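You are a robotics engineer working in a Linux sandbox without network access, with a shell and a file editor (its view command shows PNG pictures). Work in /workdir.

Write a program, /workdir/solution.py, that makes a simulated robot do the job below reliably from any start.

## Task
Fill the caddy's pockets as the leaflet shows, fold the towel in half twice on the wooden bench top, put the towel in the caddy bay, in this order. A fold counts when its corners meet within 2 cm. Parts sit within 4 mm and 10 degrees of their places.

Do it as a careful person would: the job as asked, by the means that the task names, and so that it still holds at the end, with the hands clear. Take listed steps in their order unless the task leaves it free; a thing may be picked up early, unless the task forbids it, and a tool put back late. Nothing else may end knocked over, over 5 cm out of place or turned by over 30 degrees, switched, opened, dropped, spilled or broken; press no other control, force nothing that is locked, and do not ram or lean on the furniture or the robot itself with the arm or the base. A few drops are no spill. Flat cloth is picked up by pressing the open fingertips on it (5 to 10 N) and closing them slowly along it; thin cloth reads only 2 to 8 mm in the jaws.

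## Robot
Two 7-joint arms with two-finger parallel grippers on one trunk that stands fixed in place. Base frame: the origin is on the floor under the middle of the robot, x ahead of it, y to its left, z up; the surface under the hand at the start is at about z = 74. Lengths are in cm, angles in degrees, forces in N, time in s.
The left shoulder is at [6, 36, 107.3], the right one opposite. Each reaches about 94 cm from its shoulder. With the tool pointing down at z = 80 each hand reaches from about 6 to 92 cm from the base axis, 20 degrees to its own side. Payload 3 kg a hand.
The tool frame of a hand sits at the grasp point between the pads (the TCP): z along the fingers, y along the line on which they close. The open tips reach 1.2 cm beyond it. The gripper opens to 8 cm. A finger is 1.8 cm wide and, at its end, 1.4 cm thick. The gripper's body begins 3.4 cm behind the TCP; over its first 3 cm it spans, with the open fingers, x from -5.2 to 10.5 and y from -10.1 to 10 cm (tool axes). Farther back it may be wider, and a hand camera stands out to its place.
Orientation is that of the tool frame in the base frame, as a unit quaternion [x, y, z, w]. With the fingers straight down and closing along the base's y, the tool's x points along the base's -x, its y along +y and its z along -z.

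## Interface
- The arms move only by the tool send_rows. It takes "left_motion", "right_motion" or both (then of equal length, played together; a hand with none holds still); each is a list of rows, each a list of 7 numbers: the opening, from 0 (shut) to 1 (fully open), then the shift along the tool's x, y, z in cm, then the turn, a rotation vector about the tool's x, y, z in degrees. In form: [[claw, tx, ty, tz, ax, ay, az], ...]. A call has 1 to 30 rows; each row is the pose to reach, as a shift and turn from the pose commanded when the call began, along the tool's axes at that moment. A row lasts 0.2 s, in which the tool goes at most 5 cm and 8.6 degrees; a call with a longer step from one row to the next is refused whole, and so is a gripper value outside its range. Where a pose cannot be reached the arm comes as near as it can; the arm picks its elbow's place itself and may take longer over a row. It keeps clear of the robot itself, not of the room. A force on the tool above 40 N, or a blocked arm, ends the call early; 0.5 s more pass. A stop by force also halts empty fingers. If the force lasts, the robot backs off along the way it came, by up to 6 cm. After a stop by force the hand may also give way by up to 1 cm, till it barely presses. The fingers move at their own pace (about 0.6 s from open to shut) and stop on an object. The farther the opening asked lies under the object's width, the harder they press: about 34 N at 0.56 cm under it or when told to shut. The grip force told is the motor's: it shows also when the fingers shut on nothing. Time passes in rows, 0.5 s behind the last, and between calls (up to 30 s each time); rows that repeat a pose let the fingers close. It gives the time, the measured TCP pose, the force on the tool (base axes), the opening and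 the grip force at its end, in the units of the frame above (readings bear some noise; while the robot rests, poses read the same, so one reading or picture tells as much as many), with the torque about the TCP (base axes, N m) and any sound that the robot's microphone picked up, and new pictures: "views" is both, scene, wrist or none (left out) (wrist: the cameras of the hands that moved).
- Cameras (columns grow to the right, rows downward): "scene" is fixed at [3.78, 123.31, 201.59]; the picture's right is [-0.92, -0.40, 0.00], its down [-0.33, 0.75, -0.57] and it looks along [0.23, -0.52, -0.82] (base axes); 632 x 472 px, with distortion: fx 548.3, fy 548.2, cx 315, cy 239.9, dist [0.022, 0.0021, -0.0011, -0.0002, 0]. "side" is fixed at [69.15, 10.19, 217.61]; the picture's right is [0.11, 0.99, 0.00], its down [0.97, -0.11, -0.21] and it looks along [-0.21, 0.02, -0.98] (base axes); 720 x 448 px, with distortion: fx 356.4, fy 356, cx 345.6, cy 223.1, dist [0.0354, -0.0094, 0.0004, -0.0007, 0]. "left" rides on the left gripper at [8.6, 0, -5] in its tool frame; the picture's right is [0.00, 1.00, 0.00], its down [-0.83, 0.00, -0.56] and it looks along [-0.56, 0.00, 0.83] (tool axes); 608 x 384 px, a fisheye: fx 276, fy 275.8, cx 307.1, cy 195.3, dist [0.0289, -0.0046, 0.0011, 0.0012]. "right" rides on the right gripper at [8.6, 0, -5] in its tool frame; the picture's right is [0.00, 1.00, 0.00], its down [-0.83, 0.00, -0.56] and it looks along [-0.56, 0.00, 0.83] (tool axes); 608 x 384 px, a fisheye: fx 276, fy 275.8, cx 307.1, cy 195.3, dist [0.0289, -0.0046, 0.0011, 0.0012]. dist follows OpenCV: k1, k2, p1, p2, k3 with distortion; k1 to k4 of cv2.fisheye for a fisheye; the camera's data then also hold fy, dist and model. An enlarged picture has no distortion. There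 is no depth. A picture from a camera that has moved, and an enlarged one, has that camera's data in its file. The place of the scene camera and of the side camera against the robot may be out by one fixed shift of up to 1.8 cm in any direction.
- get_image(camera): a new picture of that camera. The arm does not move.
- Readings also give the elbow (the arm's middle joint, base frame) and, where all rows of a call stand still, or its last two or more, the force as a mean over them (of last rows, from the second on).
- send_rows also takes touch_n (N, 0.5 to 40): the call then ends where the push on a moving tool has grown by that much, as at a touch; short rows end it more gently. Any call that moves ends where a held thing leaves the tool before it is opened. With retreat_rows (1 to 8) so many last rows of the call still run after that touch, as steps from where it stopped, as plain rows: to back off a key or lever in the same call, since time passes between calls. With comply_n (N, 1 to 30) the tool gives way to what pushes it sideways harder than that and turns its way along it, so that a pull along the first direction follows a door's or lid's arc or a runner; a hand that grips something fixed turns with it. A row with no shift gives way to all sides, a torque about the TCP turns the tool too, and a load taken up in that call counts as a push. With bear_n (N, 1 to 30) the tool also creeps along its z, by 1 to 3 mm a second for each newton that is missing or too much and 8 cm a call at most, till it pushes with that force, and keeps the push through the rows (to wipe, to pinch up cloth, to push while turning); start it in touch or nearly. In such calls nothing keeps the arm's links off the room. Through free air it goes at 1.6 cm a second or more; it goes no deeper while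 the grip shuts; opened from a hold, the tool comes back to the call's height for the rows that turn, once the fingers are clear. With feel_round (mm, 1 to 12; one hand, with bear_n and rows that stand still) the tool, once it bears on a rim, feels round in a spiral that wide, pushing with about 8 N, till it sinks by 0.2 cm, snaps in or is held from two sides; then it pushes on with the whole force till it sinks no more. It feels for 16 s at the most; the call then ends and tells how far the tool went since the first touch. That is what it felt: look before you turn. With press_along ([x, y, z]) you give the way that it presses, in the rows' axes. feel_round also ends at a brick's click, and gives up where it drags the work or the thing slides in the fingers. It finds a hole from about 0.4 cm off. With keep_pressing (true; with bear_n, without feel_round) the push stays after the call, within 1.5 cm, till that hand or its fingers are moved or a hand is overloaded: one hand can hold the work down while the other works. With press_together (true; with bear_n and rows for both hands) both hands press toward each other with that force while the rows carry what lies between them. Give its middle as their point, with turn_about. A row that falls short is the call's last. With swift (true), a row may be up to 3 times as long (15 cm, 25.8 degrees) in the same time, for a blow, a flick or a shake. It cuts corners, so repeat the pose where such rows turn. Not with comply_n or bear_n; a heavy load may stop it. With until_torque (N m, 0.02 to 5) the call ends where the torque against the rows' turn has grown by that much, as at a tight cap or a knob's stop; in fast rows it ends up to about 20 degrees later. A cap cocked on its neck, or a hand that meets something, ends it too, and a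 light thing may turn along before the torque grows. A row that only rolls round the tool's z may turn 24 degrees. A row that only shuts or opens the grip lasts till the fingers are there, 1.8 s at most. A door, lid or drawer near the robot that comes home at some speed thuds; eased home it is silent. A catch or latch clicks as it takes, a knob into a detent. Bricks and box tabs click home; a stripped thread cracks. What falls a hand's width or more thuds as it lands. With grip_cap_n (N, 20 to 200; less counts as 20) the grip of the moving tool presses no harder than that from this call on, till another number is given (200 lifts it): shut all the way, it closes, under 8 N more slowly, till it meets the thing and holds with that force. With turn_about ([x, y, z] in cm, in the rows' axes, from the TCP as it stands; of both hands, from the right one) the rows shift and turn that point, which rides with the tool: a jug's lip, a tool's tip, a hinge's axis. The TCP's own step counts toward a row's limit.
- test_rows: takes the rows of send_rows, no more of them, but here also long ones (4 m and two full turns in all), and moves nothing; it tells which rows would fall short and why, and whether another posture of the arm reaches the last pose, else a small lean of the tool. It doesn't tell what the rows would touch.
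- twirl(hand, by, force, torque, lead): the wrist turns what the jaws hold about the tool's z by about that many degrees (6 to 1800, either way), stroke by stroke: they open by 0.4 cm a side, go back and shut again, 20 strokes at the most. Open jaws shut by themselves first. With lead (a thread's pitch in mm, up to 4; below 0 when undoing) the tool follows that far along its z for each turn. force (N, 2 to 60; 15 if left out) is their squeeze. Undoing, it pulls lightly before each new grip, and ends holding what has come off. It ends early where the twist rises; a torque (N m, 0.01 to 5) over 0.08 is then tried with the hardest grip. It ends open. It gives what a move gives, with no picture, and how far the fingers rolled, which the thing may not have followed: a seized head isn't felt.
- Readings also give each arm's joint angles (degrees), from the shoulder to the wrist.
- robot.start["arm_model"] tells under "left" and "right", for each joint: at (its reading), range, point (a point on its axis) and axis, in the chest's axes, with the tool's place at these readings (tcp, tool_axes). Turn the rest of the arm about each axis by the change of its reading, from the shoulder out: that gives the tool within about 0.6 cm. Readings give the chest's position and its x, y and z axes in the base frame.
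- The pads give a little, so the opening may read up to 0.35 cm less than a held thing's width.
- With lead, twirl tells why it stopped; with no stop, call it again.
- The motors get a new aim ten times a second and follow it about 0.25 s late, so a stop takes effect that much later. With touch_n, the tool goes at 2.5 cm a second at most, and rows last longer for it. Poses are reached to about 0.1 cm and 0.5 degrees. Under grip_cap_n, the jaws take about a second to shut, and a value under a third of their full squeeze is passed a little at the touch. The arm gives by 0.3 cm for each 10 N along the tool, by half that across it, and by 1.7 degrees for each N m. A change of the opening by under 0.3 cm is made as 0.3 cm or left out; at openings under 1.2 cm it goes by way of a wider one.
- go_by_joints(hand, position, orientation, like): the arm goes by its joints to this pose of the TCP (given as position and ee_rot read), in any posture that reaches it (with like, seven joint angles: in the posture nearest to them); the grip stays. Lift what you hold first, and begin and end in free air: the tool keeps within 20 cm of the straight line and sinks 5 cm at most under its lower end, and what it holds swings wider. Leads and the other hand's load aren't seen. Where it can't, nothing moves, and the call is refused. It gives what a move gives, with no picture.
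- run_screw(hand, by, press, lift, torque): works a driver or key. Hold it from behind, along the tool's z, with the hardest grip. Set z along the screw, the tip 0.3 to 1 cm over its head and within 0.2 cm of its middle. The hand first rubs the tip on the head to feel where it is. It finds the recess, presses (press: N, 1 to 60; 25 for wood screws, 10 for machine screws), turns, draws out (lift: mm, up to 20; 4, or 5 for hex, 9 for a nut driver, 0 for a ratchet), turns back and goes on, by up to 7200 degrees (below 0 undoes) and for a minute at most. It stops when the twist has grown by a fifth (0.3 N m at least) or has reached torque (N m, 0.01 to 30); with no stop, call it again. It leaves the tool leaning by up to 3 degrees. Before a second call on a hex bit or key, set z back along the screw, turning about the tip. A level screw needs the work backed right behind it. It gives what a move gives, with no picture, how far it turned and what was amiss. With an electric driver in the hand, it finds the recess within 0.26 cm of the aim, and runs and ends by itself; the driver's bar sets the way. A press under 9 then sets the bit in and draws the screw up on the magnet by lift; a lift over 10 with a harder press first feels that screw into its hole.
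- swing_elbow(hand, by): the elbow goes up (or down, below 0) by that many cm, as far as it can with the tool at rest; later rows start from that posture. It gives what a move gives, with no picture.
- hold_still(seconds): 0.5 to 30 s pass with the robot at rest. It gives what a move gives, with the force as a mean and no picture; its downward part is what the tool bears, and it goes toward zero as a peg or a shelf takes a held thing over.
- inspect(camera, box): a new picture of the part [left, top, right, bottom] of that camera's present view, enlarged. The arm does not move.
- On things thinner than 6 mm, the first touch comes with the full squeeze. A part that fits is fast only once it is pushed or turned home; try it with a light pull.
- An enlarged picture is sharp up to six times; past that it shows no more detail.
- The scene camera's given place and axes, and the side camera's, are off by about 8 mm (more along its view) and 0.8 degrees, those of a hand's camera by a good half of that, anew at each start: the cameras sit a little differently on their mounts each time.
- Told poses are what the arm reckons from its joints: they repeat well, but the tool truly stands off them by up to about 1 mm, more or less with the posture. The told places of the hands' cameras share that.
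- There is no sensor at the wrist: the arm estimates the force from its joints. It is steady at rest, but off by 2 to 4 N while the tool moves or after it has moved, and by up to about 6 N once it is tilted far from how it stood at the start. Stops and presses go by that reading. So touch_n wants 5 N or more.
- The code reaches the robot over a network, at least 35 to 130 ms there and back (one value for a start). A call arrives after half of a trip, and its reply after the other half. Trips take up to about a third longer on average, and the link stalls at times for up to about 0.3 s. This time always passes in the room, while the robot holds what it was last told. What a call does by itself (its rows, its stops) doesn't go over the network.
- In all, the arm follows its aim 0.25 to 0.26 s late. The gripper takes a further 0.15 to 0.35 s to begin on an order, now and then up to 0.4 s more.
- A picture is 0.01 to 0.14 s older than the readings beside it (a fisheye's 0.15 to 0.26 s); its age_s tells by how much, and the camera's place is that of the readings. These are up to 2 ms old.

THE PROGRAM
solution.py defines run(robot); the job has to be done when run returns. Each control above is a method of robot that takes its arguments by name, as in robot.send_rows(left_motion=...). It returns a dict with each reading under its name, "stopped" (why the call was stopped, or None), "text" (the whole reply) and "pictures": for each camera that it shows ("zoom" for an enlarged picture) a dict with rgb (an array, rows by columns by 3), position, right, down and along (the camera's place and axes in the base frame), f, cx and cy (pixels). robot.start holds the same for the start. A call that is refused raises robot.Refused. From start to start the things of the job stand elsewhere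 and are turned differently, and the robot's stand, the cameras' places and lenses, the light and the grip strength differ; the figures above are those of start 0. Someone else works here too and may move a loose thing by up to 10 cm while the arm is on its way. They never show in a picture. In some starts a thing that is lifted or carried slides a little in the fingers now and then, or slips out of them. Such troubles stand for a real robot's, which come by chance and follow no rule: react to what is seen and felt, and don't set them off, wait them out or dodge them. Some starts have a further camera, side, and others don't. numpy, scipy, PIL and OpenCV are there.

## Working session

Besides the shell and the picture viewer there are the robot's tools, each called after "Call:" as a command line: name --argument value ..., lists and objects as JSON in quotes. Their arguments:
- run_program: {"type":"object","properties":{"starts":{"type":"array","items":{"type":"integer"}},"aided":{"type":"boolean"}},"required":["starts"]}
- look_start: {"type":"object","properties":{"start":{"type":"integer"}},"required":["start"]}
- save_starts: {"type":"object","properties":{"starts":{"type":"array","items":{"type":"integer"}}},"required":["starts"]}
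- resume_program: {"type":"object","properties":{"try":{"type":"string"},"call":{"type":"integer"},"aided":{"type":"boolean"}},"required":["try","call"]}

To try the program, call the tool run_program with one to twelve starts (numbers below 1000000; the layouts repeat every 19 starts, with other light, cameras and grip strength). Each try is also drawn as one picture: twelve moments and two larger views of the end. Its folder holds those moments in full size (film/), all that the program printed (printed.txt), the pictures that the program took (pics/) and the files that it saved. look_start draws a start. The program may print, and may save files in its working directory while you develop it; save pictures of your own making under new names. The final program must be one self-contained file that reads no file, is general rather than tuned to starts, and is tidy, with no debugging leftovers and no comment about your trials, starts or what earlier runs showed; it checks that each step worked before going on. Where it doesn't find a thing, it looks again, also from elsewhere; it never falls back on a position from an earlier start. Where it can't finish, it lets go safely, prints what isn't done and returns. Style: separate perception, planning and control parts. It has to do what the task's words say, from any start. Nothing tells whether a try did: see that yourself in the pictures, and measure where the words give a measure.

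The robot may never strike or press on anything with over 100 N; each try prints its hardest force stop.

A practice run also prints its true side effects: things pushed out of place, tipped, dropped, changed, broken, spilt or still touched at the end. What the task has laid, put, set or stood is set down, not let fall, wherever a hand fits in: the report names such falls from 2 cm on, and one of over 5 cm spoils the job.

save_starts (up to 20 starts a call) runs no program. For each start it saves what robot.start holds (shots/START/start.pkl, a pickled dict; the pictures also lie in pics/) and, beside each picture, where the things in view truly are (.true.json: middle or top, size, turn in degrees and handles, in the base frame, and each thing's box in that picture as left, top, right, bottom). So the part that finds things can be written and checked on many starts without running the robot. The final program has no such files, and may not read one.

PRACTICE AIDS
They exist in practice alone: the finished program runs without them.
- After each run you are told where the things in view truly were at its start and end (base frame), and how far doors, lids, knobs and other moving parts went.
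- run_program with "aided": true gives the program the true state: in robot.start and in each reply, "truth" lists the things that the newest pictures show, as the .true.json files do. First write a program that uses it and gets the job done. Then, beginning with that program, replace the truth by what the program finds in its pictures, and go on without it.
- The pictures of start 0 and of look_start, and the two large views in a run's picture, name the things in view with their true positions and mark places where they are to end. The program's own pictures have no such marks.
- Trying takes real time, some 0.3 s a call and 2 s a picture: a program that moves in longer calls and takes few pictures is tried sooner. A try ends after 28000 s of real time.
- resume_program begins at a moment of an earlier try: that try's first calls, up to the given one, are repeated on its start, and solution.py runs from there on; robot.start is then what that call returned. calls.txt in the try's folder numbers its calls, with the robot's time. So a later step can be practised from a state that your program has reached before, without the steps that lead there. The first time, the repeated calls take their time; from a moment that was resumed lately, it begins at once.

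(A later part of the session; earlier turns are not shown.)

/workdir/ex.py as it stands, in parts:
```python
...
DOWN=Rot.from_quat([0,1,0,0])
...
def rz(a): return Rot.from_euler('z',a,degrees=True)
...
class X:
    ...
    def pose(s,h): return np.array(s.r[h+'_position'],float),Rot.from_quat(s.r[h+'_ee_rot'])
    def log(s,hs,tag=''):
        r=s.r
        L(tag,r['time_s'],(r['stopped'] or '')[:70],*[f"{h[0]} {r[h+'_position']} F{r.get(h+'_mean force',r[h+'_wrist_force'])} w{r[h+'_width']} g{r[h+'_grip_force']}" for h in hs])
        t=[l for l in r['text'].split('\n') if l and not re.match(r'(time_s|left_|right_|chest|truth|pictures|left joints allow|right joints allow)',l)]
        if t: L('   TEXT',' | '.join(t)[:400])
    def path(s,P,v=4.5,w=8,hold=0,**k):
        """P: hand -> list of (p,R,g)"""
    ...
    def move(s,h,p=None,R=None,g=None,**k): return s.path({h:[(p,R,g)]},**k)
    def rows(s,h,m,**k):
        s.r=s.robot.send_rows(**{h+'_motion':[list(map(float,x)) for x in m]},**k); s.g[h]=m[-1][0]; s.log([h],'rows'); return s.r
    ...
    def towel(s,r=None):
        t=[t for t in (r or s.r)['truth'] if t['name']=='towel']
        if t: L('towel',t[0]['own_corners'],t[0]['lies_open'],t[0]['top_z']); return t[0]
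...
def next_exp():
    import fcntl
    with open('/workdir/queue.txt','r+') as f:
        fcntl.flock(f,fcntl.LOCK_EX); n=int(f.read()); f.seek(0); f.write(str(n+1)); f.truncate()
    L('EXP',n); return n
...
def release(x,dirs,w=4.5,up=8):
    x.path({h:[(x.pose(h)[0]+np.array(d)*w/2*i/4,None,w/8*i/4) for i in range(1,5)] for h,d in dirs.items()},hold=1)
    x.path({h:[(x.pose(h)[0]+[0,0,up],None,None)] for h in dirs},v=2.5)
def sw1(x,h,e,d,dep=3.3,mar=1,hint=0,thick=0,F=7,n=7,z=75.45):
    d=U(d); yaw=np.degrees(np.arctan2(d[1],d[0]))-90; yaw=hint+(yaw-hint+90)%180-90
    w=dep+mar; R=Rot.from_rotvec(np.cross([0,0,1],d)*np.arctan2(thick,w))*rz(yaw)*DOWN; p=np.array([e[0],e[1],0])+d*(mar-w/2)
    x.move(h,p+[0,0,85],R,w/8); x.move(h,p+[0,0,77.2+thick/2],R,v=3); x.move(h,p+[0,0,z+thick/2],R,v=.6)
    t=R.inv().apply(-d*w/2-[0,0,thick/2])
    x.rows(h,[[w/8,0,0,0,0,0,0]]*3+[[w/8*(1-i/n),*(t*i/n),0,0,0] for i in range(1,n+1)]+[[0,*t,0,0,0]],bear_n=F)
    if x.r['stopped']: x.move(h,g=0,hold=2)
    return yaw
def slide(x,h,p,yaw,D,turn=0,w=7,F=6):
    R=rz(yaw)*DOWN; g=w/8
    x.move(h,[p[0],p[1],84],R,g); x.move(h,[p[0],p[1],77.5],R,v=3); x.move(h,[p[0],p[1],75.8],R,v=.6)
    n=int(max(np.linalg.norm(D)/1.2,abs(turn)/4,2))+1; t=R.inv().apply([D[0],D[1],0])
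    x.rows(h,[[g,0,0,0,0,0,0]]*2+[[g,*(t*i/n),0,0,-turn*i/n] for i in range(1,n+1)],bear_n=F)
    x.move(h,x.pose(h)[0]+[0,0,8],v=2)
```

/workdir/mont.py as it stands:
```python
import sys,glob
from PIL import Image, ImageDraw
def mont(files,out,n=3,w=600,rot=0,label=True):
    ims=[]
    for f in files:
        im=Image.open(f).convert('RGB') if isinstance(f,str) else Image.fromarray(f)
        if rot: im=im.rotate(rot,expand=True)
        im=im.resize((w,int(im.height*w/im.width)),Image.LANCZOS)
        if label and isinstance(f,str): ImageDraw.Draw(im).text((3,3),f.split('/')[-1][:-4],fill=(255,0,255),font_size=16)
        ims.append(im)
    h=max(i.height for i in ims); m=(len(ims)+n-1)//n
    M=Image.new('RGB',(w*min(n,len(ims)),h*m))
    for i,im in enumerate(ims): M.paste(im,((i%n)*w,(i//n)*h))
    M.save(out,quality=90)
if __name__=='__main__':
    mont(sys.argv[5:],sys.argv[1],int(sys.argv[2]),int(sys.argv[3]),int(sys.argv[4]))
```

View /workdir/v/a.jpg

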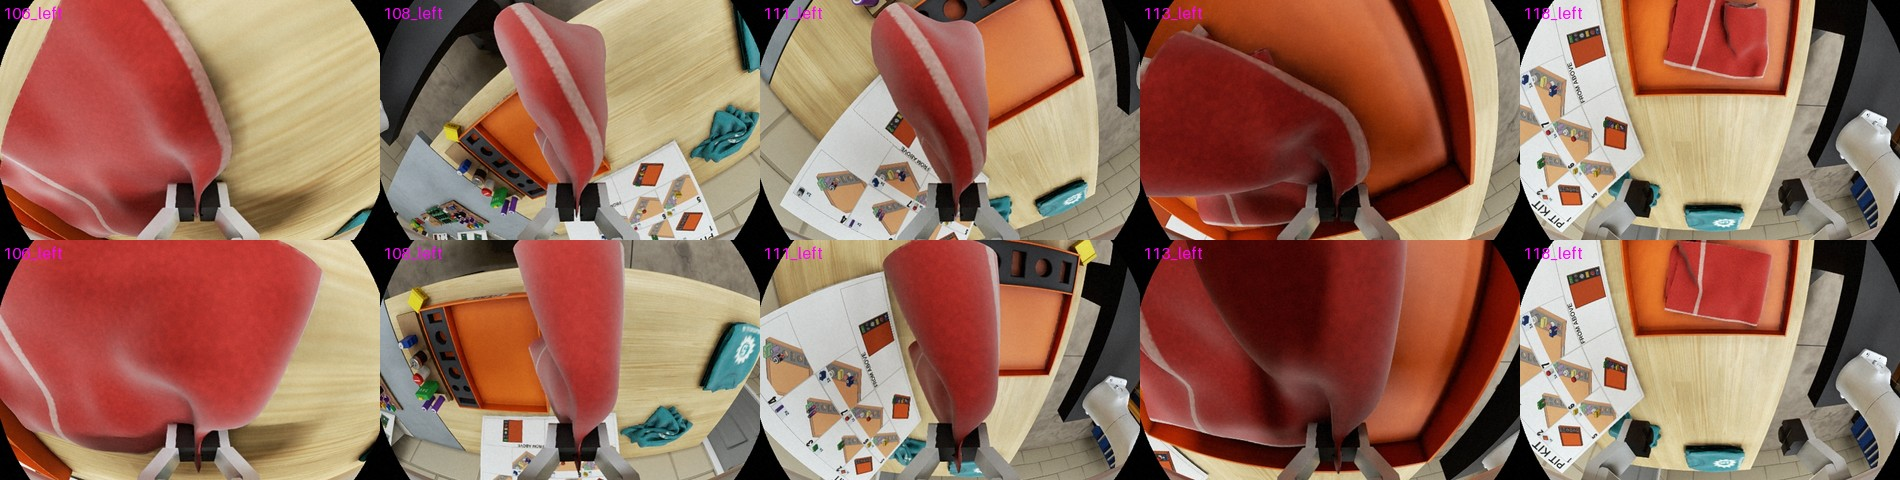

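```bash
cd /workdir
echo 0 > queue.txt
cat > solution.py <<'E'
import sys; sys.path.insert(0,'/workdir')
from ex import *
def run(robot):
    x=X(robot); e=next_exp(); h='left'
    def corners(cam='left'): return np.array(x.towel(robot.get_image(camera=cam))['own_corners'])
    x.move('right',[38,-20,100],rz(90)*DOWN,1)
    x.move(h,[44,50,100],DOWN,1)
    slide(x,h,[43,54],0,[0,3.2]); C=corners(); ins=6.5
    a=(C[0]+C[1])/2
    sw1(x,h,[a[0]+ins,a[1]+.2],[0,-1],dep=3.6,mar=1.4,hint=0,thick=.2); corners()
    p=x.pose(h)[0]
    x.path({h:[([p[0],p[1],78],DOWN,None),([p[0],p[1]-5,79.5],None,None)]},v=1.5)
    x.path({h:[([p[0],p[1]-2,83],DOWN,None),([p[0],p[1]+7,89],None,None),([p[0],43,91],None,None)]},v=2,hold=1); C=corners(); b=(C[2]+C[3])/2; X0=b[0]+ins
    x.path({h:[([X0,b[1]-11,85],None,None),([X0,b[1]-4.5,79],None,None),([X0,b[1]-3.7,77],None,None)]},v=2,hold=1); corners()
    release(x,{h:[0,0,0]},w=4)
    x.move(h,[52,48,100],DOWN,1); C=corners(); c=C.mean(0)
    sw1(x,h,[c[0]+6.5,c[1]-19.3],[0,-1],dep=4,mar=1.6,hint=0,thick=.4,z=75.5,n=8); corners()
    x.path({h:[([c[0]+7,c[1]-19,79],DOWN,None),([c[0]+9,30,81],None,None),([49,21,81],rz(15)*DOWN,None)]},v=1.5); corners()
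    x.path({h:[([52,14,79.5],rz(30)*DOWN,None),([53,12.5,78.5],None,None)]},v=1.5); corners()
    release(x,{h:[0,0,0]},w=4)
    x.move(h,[58,18,100],DOWN,1); C=corners()
E
```

```text
(no output)
```

Call:
resume_program --try "011_start1" --call 58 --aided true

```text
start 1: the program ran to its end; ended at 169 s after 35 calls; force stops 4, the hardest at 54 N; side effects: none; picture: runs/026_start1/film.png
truly, at the start (base frame, cm): spare servo middle [42.7, -13.2, 77.2], turned -90.0 degrees; grease pot middle [53.1, -13.2, 77.6], turned -90.0 degrees; fuse case middle [33.2, -6.3, 75.1], turned 42.0 degrees; spare motor middle [47.6, -10.3, 78.5], turned -105.0 degrees; purple cell middle [62.9, -11.0, 78.6], turned -90.0 degrees; purple cell middle [62.9, -15.4, 78.6], turned -90.0 degrees; battery pack middle [58.0, -13.2, 78.7], turned -90.0 degrees; towel middle [54.8, 45.4, 75.9], its own corners [[59.0, 45.1, 74.1], [61.9, 56.2, 74.1], [54.7, 58.2, 74.1], [41.8, 39.1, 74.1]], 31% lying open; wooden bench top top [67.5, 37.0, 74.0], turned 90.0 degrees; caddy bay top [50.5, 13.0, 74.6], turned -90.0 degrees; spares board middle [50.5, -13.2, 75.2], turned -90.0 degrees; pit caddy middle [50.5, 9.0, 75.5], turned -90.0 degrees; pit kit leaflet middle [79.9, 22.0, 87.3], turned -86.0 degrees
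truly, at the end (base frame, cm): spare servo middle [42.7, -15.8, 77.2], turned -105.0 degrees; grease pot middle [52.8, -18.4, 77.6], turned -103.0 degrees; fuse case middle [33.2, -6.3, 75.1], turned 42.0 degrees; spare motor middle [48.2, -14.2, 78.5], turned -120.0 degrees; purple cell middle [62.8, -18.5, 78.6], turned -103.0 degrees; purple cell middle [61.9, -22.8, 78.6], turned -103.0 degrees; battery pack middle [57.6, -19.5, 78.7], turned -103.0 degrees; towel middle [43.0, 46.1, 74.5], its own corners [[39.0, 29.3, 74.2], [37.4, 29.4, 74.1], [35.6, 64.7, 74.1], [36.1, 63.2, 75.3]], 46% lying open; wooden bench top top [67.5, 37.0, 74.0], turned 90.0 degrees; caddy bay top [64.5, 7.7, 74.6], turned -59.0 degrees; spares board middle [50.3, -17.9, 75.2], turned -103.0 degrees; pit caddy middle [66.5, 4.3, 75.5], turned -59.0 degrees; pit kit leaflet middle [87.2, 23.8, 87.3], turned -67.0 degrees; processor module middle [57.1, -52.8, 76.4], turned -90.0 degrees
```

```bash
cd /workdir && for r in 026; do grep -E "towel|rows|TEXT" runs/${r}_start1/log.txt | cut -c1-130; tail -1 runs/${r}_start1/calls.txt; done; python3 mont.py v/a.jpg 4 440 0 $(ls runs/026_start1/pics/*_left.png | tail -8)
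```

```text
[13] rows 121.9  l [42.98, 57.14, 75.47] F[-0.4, -0.8, 3.6] w7.0 g0.1
[16] towel [[38.9, 25.7, 74.3], [37.4, 24.9, 74.1], [35.6, 64.7, 74.1], [36.2, 63.2, 75.3]] 0.5 76.1
[19]    TEXT stops so far: 1, the hardest at 40 N | stopped in row 3 (left hand): the force on the tool passed its limit at 40 N (
[20]    TEXT stops so far: 2, the hardest at 48 N | stopped in row 4 (left hand): the force on the tool passed its limit at 48 N (
[22] rows 131.9  l [44.79, 29.12, 77.74] F[1.0, 0.4, 2.1] w0.0 g28.6
[22]    TEXT stops so far: 2, the hardest at 48 N
[24] towel [[38.9, 25.7, 74.3], [37.4, 24.9, 74.1], [35.6, 64.7, 74.1], [36.2, 63.2, 75.3]] 0.5 76.1
[25]    TEXT stops so far: 2, the hardest at 48 N
[28]    TEXT stops so far: 2, the hardest at 48 N
[29] towel [[38.9, 25.7, 74.3], [37.4, 24.9, 74.1], [35.6, 64.7, 74.1], [36.2, 63.2, 75.3]] 0.5 76.1
[31]    TEXT stops so far: 2, the hardest at 48 N
[33] towel [[38.9, 25.7, 74.3], [37.4, 24.9, 74.1], [35.6, 64.7, 74.1], [36.2, 63.2, 75.3]] 0.5 76.1
[34]    TEXT stops so far: 2, the hardest at 48 N
[35]    TEXT stops so far: 2, the hardest at 48 N
[36]    TEXT stops so far: 2, the hardest at 48 N
[37] towel [[38.9, 25.7, 74.3], [37.4, 24.9, 74.1], [35.6, 64.7, 74.1], [36.2, 63.2, 75.3]] 0.5 76.1
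[39]    TEXT stops so far: 2, the hardest at 48 N
[41]    TEXT stops so far: 3, the hardest at 48 N | stopped in row 3 (left hand): the force on the tool passed its limit at 40 N (
[42]    TEXT stops so far: 4, the hardest at 54 N | stopped in row 4 (left hand): the force on the tool passed its limit at 54 N (
[48] rows 155.8  l [43.69, 29.16, 77.66] F[-0.4, -1.3, 5.4] w0.38 g37.9
[48]    TEXT stops so far: 4, the hardest at 54 N
[49] towel [[39.0, 29.6, 74.3], [37.5, 29.7, 74.1], [35.6, 64.7, 74.1], [36.1, 63.2, 75.3]] 0.45 77.8
[54]    TEXT stops so far: 4, the hardest at 54 N
[56] towel [[39.0, 29.3, 74.2], [37.4, 29.4, 74.1], [35.6, 64.7, 74.1], [36.1, 63.2, 75.3]] 0.46 77.5
[59]    TEXT stops so far: 4, the hardest at 54 N
[60] towel [[39.0, 29.3, 74.2], [37.4, 29.4, 74.1], [35.6, 64.7, 74.1], [36.1, 63.2, 75.3]] 0.46 77.5
[62]    TEXT stops so far: 4, the hardest at 54 N
[64]    TEXT stops so far: 4, the hardest at 54 N
[65]    TEXT stops so far: 4, the hardest at 54 N
[67] towel [[39.0, 29.3, 74.2], [37.4, 29.4, 74.1], [35.6, 64.7, 74.1], [36.1, 63.2, 75.3]] 0.46 77.5
93 168.5 s get_image
```

View /workdir/v/a.jpg

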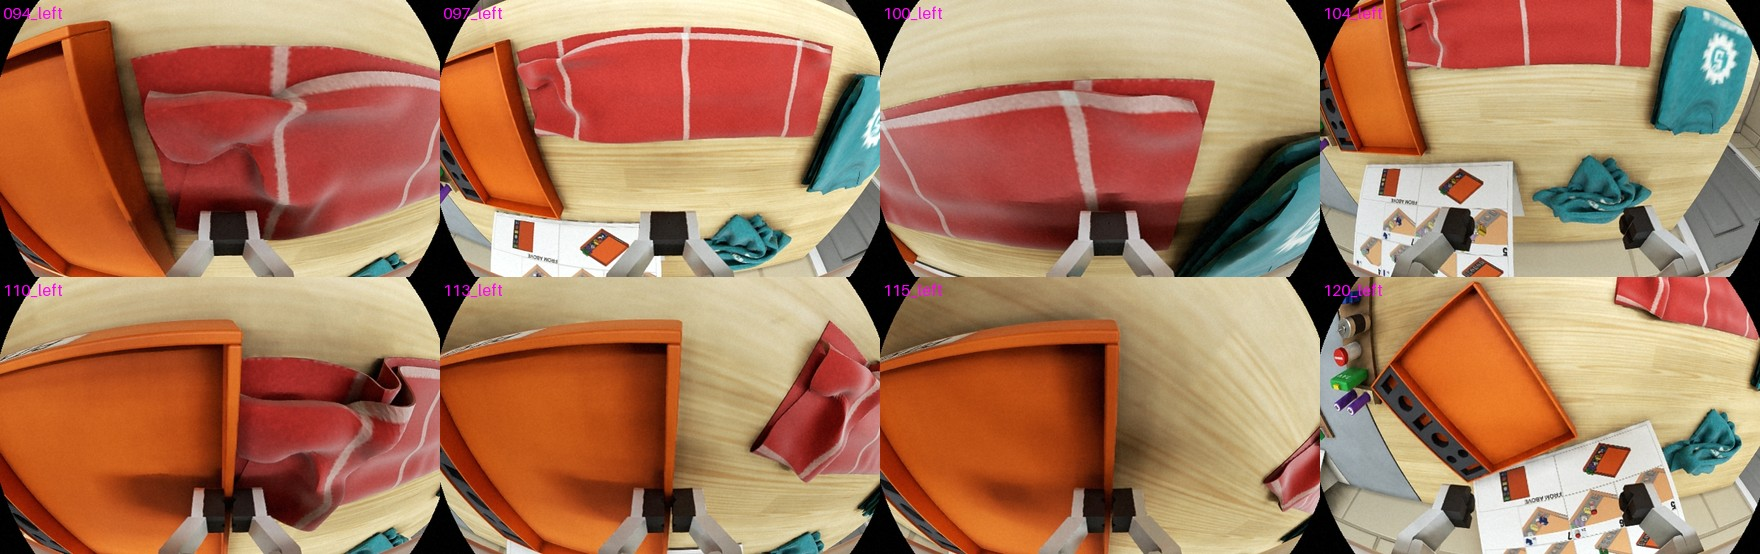

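```bash
cd /workdir
echo 0 > queue.txt
python3 - <<'E'
s=open('ex.py').read()
s=s[:s.index('def slide(')]+'''def slide(x,h,p,yaw,D,turn=0,w=7,F=6,z=74):
    R=rz(yaw)*DOWN; g=w/8
    x.move(h,[p[0],p[1],84],R,g); x.move(h,[p[0],p[1],z+3.5],R,v=3); x.move(h,[p[0],p[1],z+1.65],R,v=.6)
    x.rows(h,[[g,0,0,0,0,0,0]]*4,bear_n=F)
    n=int(max(np.linalg.norm(D)/1.2,abs(turn)/5,2))+1; k=(n+29)//30; n=(n+k-1)//k
    for _ in range(k):
        t=x.pose(h)[1].inv().apply([D[0]/k,D[1]/k,0])
        x.rows(h,[[g,*(t*i/n),0,0,-turn/k*i/n] for i in range(1,n+1)],bear_n=F)
    x.move(h,x.pose(h)[0]+[0,0,8],v=2)
'''
s=s.replace("right joints allow)","right joints allow|stops so far)")
open('ex.py','w').write(s)
E
cat > solution.py <<'E'
import sys; sys.path.insert(0,'/workdir')
from ex import *
def run(robot):
    x=X(robot); e=next_exp(); h='left'
    def corners(cam='left'): return np.array(x.towel(robot.get_image(camera=cam))['own_corners'])
    C=corners()
    x.move(h,[43.5,38,90],rz(-90)*DOWN)
    slide(x,h,[43.7,38],-90,[10,6],turn=165); corners()
    c=np.array([53.7,44,0]); d=rz(165).apply([0,1,0])
    x.move(h,[53,40,90],rz(-15)*DOWN)
    yaw=sw1(x,h,c+d*9.8,d,dep=4,mar=1.6,hint=0,thick=.4,z=75.5,n=8); corners()
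    p=x.pose(h)[0]
    x.path({h:[(p+d*2+[0,0,3.5],rz(yaw)*DOWN,None),([50,28,82],None,None),([48.5,21,81],None,None)]},v=1.5); corners()
    x.path({h:[([46,14,79.5],rz(-25)*DOWN,None),([45.5,12.5,78.5],None,None)]},v=1.5); corners()
    release(x,{h:[0,0,0]},w=4)
    x.move(h,[58,18,100],DOWN,1); C=corners()
E
```

```text
(no output)
```

Call:
resume_program --try "015_start1" --call 74 --aided true

```text
start 1: the program ran to its end; ended at 178 s after 24 calls; force stops 0; side effects: none; picture: runs/027_start1/film.png
truly, at the start (base frame, cm): spare servo middle [42.7, -13.2, 77.2], turned -90.0 degrees; grease pot middle [53.1, -13.2, 77.6], turned -90.0 degrees; fuse case middle [33.2, -6.3, 75.1], turned 42.0 degrees; spare motor middle [47.6, -10.3, 78.5], turned -105.0 degrees; purple cell middle [62.9, -11.0, 78.6], turned -90.0 degrees; purple cell middle [62.9, -15.4, 78.6], turned -90.0 degrees; battery pack middle [58.0, -13.2, 78.7], turned -90.0 degrees; towel middle [54.8, 45.4, 75.9], its own corners [[59.0, 45.1, 74.1], [61.9, 56.2, 74.1], [54.7, 58.2, 74.1], [41.8, 39.1, 74.1]], 31% lying open; wooden bench top top [67.5, 37.0, 74.0], turned 90.0 degrees; caddy bay top [50.5, 13.0, 74.6], turned -90.0 degrees; spares board middle [50.5, -13.2, 75.2], turned -90.0 degrees; pit caddy middle [50.5, 9.0, 75.5], turned -90.0 degrees; pit kit leaflet middle [79.9, 22.0, 87.3], turned -86.0 degrees
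truly, at the end (base frame, cm): spare servo middle [42.7, -13.2, 77.2], turned -90.0 degrees; grease pot middle [53.1, -13.2, 77.6], turned -90.0 degrees; fuse case middle [33.2, -6.3, 75.1], turned 42.0 degrees; spare motor middle [47.6, -10.3, 78.5], turned -105.0 degrees; purple cell middle [62.9, -11.0, 78.6], turned -90.0 degrees; purple cell middle [62.9, -15.4, 78.6], turned -90.0 degrees; battery pack middle [58.0, -13.2, 78.7], turned -90.0 degrees; towel middle [47.6, 20.5, 75.8], its own corners [[54.1, 27.1, 74.3], [56.3, 27.6, 74.1], [55.6, 25.1, 77.4], [54.4, 26.7, 75.5]], 24% lying open; wooden bench top top [67.5, 37.0, 74.0], turned 90.0 degrees; caddy bay top [50.5, 13.0, 74.6], turned -90.0 degrees; pit kit leaflet middle [79.9, 22.0, 87.3], turned -86.0 degrees; pit caddy middle [50.5, 9.0, 75.5], turned -90.0 degrees; spares board middle [50.5, -13.2, 75.2], turned -90.0 degrees; processor module middle [57.1, -52.8, 76.4], turned -90.0 degrees
```

```bash
cd /workdir && for r in 027; do grep -E "towel|rows|TEXT" runs/${r}_start1/log.txt | cut -c1-130; tail -1 runs/${r}_start1/calls.txt; done; python3 mont.py v/a.jpg 3 500 0 $(ls runs/027_start1/pics/*_left.png | tail -5)
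```

```text
[2] towel [[38.8, 28.6, 74.3], [37.0, 27.9, 74.1], [37.9, 28.7, 77.2], [37.9, 29.2, 75.8]] 0.26 77.2
[12] rows 145.3  l [43.59, 38.01, 75.76] F[0.25, 1.26, 6.06] w7.0 g0.1
[28] rows 149.5  l [48.6, 40.97, 75.71] F[0.3, -1.7, 5.6] w7.0 g0.1
[43] rows 153.6  l [53.63, 44.02, 75.65] F[-1.1, -0.9, 5.3] w7.0 g0.1
[48] towel [[61.9, 50.7, 74.3], [64.2, 51.0, 74.1], [63.1, 50.7, 75.8], [62.6, 50.0, 74.6]] 0.27 76.6
[64] rows 165.3  l [52.22, 38.39, 75.48] F[-0.6, -1.9, 6.9] w0.23 g30.2
[66] towel [[61.9, 52.6, 74.3], [64.1, 53.2, 74.1], [62.6, 52.2, 76.0], [62.4, 51.8, 74.7]] 0.24 78.4
[79] towel [[56.2, 36.2, 74.3], [58.4, 37.0, 74.1], [56.9, 35.0, 76.2], [56.7, 35.6, 74.8]] 0.23 81.1
[89] towel [[54.2, 27.1, 74.4], [56.3, 27.6, 74.1], [55.6, 25.2, 77.6], [54.4, 26.8, 75.6]] 0.23 79.1
[97] towel [[54.1, 27.1, 74.3], [56.3, 27.6, 74.1], [55.6, 25.1, 77.4], [54.4, 26.7, 75.5]] 0.24 78.9
98 177.6 s get_image
```

View /workdir/v/a.jpg

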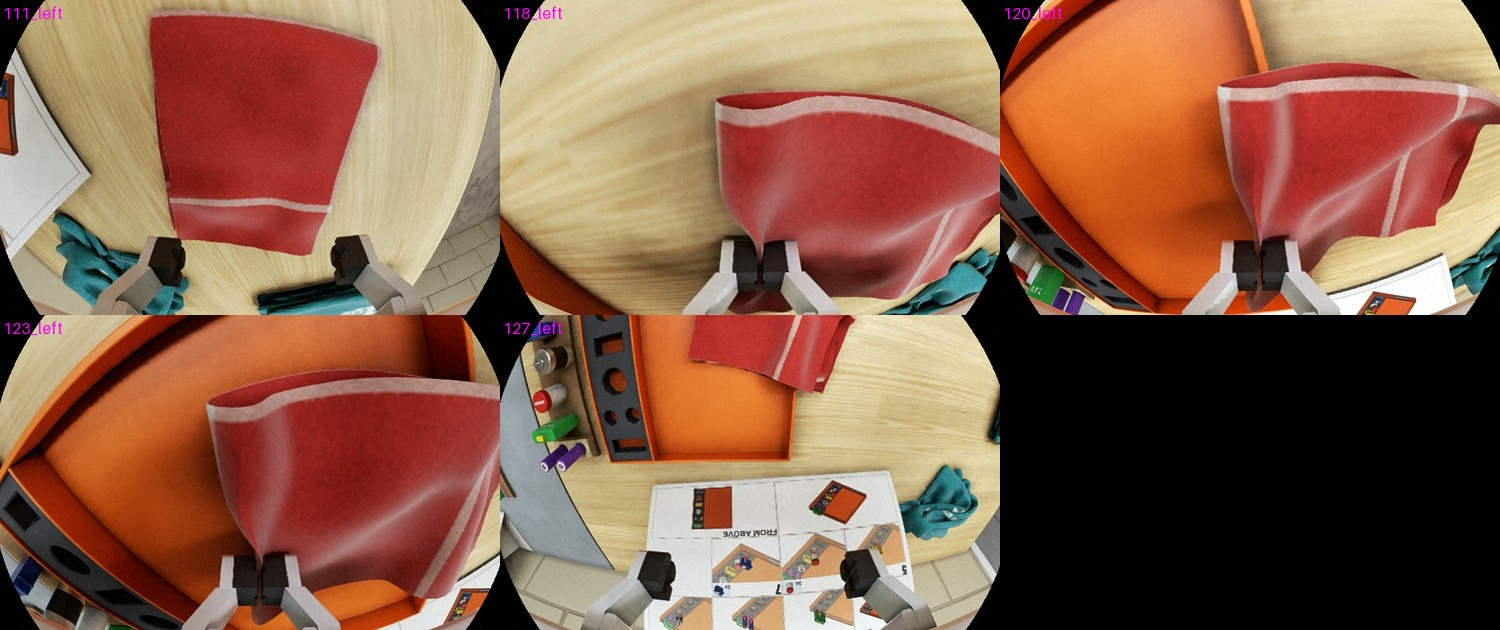

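```bash
cd /workdir; ls; cat ex.py
```

```text
__pycache__
cam.py
ex.py
kin.py
mont.py
pics
queue.txt
runs
shots
solution.py
start0
tab.py
v
import numpy as np, pickle, time, os, sys, re
from scipy.spatial.transform import Rotation as Rot
from PIL import Image
np.set_printoptions(precision=2,suppress=True,linewidth=200)
DOWN=Rot.from_quat([0,1,0,0])
def ry(a): return Rot.from_euler('y',a,degrees=True)
def rz(a): return Rot.from_euler('z',a,degrees=True)
def rx(a): return Rot.from_euler('x',a,degrees=True)
T0=time.time()
def L(*a):
    with open('log.txt','a') as f: print(f'[{time.time()-T0:.0f}]',*a,file=f)
def start_no(): return int(re.findall(r'start(\d+)',os.getcwd())[-1])
class X:
    def __init__(s,robot):
        s.robot=robot; s.r=robot.start; s.g={h:(1.0 if s.r[h+'_width']>7.5 else 0.0 if s.r[h+'_grip_force']>5 else s.r[h+'_width']/8) for h in('left','right')}
    def pose(s,h): return np.array(s.r[h+'_position'],float),Rot.from_quat(s.r[h+'_ee_rot'])
    def log(s,hs,tag=''):
        r=s.r
        L(tag,r['time_s'],(r['stopped'] or '')[:70],*[f"{h[0]} {r[h+'_position']} F{r.get(h+'_mean force',r[h+'_wrist_force'])} w{r[h+'_width']} g{r[h+'_grip_force']}" for h in hs])
        t=[l for l in r['text'].split('\n') if l and not re.match(r'(time_s|left_|right_|chest|truth|pictures|left joints allow|right joints allow|stops so far)',l)]
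        if t: L('   TEXT',' | '.join(t)[:400])
    def path(s,P,v=4.5,w=8,hold=0,**k):
        """P: hand -> list of (p,R,g)"""
        hs=list(P); cur={h:(*s.pose(h),s.g[h]) for h in hs}; seq={h:[] for h in hs}
        for i in range(len(P[hs[0]])):
            n=1; tg={}
            for h in hs:
                p,R,g=P[h][i]; p0,R0,g0=cur[h]
                tg[h]=(p0 if p is None else np.array(p,float),R0 if R is None else R,g0 if g is None else g)
                n=max(n,int(np.ceil(max(np.linalg.norm(tg[h][0]-p0)/v,np.degrees((R0.inv()*tg[h][1]).magnitude())/w))))
            for h in hs:
                p,R,g=tg[h]; p0,R0,g0=cur[h]; rv=(R0.inv()*R).as_rotvec()
                seq[h]+=[(p0+(p-p0)*j/n,R0*Rot.from_rotvec(rv*j/n),g) for j in range(1,n+1)]
                cur[h]=tg[h]
        for h in hs: seq[h]+=[seq[h][-1]]*hold
        N=len(seq[hs[0]]); views=k.pop('views',None)
        for a in range(0,N,30):
            m={}
            for h in hs:
                p0,R0=s.pose(h)
                m[h+'_motion']=[[float(g),*map(float,R0.inv().apply(p-p0)),*map(float,(R0.inv()*R).as_rotvec(degrees=True))] for p,R,g in seq[h][a:a+30]]
                s.g[h]=m[h+'_motion'][-1][0]
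            if views and a+30>=N: m['views']=views
            s.r=s.robot.send_rows(**m,**k); s.log(hs)
            if s.r['stopped']: break
        return s.r
    def move(s,h,p=None,R=None,g=None,**k): return s.path({h:[(p,R,g)]},**k)
    def rows(s,h,m,**k):
        s.r=s.robot.send_rows(**{h+'_motion':[list(map(float,x)) for x in m]},**k); s.g[h]=m[-1][0]; s.log([h],'rows'); return s.r
    def zoom(s,c,b):
        return s.robot.inspect(camera=c,box=[int(round(x)) for x in b])['pictures']['zoom']
    def zoom_at(s,h,P,half):
        p,R=s.pose(h); c=p+R.apply([8.6,0,-5]); d=R.inv().apply(np.array(P)-c)
        x=d[1];y=-.829*d[0]-.559*d[2];z=-.559*d[0]+.829*d[2]
        r=np.hypot(x,y); th=np.arctan2(r,z); u=307+276*th*x/r; v=195+276*th*y/r
        return s.zoom(h,[max(u-half,0),max(v-half,0),min(u+half,607),min(v+half,383)])
    def towel(s,r=None):
        t=[t for t in (r or s.r)['truth'] if t['name']=='towel']
        if t: L('towel',t[0]['own_corners'],t[0]['lies_open'],t[0]['top_z']); return t[0]
def pinch(x,h,p,R,w=5.6,F=7,n=12,views=None):
    g=w/8
    x.move(h,[p[0],p[1],85],R,g=g)
    x.move(h,[p[0],p[1],76.5],R,v=3)
    x.move(h,[p[0],p[1],75.5],R,v=1)
    x.rows(h,[[g,0,0,0,0,0,0]]*3+[[g*(1-i/n),0,0,0,0,0,0] for i in range(1,n+1)]+[[0,0,0,0,0,0,0]]*1,bear_n=F,**({'views':views} if views else {}))
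def next_exp():
    import fcntl
    with open('/workdir/queue.txt','r+') as f:
        fcntl.flock(f,fcntl.LOCK_EX); n=int(f.read()); f.seek(0); f.write(str(n+1)); f.truncate()
    L('EXP',n); return n
def sweep(x,h,pin,d,w,F=7,n=8,keep=1.0,yawflip=False,views=None):
    """inner finger face at pin; outer finger w further along d; keep=1: inner finger stays"""
    d=np.array([d[0],d[1],0.]); d/=np.linalg.norm(d); yaw=(np.degrees(np.arctan2(d[1],d[0]))-90+90)%180-90+(180 if yawflip else 0)
    R=rz(yaw)*DOWN; s=np.sign(R.apply([0,1,0])@d); p=np.array([pin[0],pin[1],0])+d*w/2; g=w/8
    x.move(h,[p[0],p[1],83],R,g=g)
    x.move(h,[p[0],p[1],76.6],R,v=3)
    x.move(h,[p[0],p[1],75.4],R,v=0.6)
    x.rows(h,[[g,0,0,0,0,0,0]]*3+[[g*(1-i/n),0,-s*keep*w/2*i/n,0,0,0,0] for i in range(1,n+1)]+[[0,0,-s*keep*w/2,0,0,0,0]]*1,bear_n=F,**({'views':views} if views else {}))
def U(v):
    v=np.array([v[0],v[1],0.]); return v/np.linalg.norm(v)
def sw(x,jobs,F=7,n=7):
    """jobs: hand -> (edge point, outward dir, depth, margin, yaw hint)"""
    A={}
    for h,(e,d,dep,mar,hint) in jobs.items():
        d=U(d); yaw=np.degrees(np.arctan2(d[1],d[0]))-90; yaw=hint+(yaw-hint+90)%180-90
        R=rz(yaw)*DOWN; w=dep+mar; p=np.array([e[0],e[1],0])+d*(mar-w/2); A[h]=(p,R,w,np.sign(R.apply([0,1,0])@d),yaw)
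    x.path({h:[(a[0]+[0,0,85],a[1],a[2]/8)] for h,a in A.items()})
    x.path({h:[(a[0]+[0,0,76.6],a[1],None)] for h,a in A.items()},v=3)
    x.path({h:[(a[0]+[0,0,75.45],a[1],None)] for h,a in A.items()},v=.6)
    m={h+'_motion':[[float(v) for v in r] for r in [[w/8,0,0,0,0,0,0]]*3+[[w/8*(1-i/n),0,-s*w/2*i/n,0,0,0,0] for i in range(1,n+1)]+[[0,0,-s*w/2,0,0,0,0]]] for h,(p,R,w,s,_) in A.items()}
    x.r=x.robot.send_rows(**m,bear_n=F); x.log(list(A),'sweep')
    for h in A: x.g[h]=0
    if x.r['stopped']: x.path({h:[(None,None,0)] for h in A},hold=2)
    return {h:a[4] for h,a in A.items()}
def release(x,dirs,w=4.5,up=8):
    x.path({h:[(x.pose(h)[0]+np.array(d)*w/2*i/4,None,w/8*i/4) for i in range(1,5)] for h,d in dirs.items()},hold=1)
    x.path({h:[(x.pose(h)[0]+[0,0,up],None,None)] for h in dirs},v=2.5)
def sw1(x,h,e,d,dep=3.3,mar=1,hint=0,thick=0,F=7,n=7,z=75.45):
    d=U(d); yaw=np.degrees(np.arctan2(d[1],d[0]))-90; yaw=hint+(yaw-hint+90)%180-90
    w=dep+mar; R=Rot.from_rotvec(np.cross([0,0,1],d)*np.arctan2(thick,w))*rz(yaw)*DOWN; p=np.array([e[0],e[1],0])+d*(mar-w/2)
    x.move(h,p+[0,0,85],R,w/8); x.move(h,p+[0,0,77.2+thick/2],R,v=3); x.move(h,p+[0,0,z+thick/2],R,v=.6)
    t=R.inv().apply(-d*w/2-[0,0,thick/2])
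    x.rows(h,[[w/8,0,0,0,0,0,0]]*3+[[w/8*(1-i/n),*(t*i/n),0,0,0] for i in range(1,n+1)]+[[0,*t,0,0,0]],bear_n=F)
    if x.r['stopped']: x.move(h,g=0,hold=2)
    return yaw
def slide(x,h,p,yaw,D,turn=0,w=7,F=6,z=74):
    R=rz(yaw)*DOWN; g=w/8
    x.move(h,[p[0],p[1],84],R,g); x.move(h,[p[0],p[1],z+3.5],R,v=3); x.move(h,[p[0],p[1],z+1.65],R,v=.6)
    x.rows(h,[[g,0,0,0,0,0,0]]*4,bear_n=F)
    n=int(max(np.linalg.norm(D)/1.2,abs(turn)/5,2))+1; k=(n+29)//30; n=(n+k-1)//k
    for _ in range(k):
        t=x.pose(h)[1].inv().apply([D[0]/k,D[1]/k,0])
        x.rows(h,[[g,*(t*i/n),0,0,-turn/k*i/n] for i in range(1,n+1)],bear_n=F)
    x.move(h,x.pose(h)[0]+[0,0,8],v=2)
```

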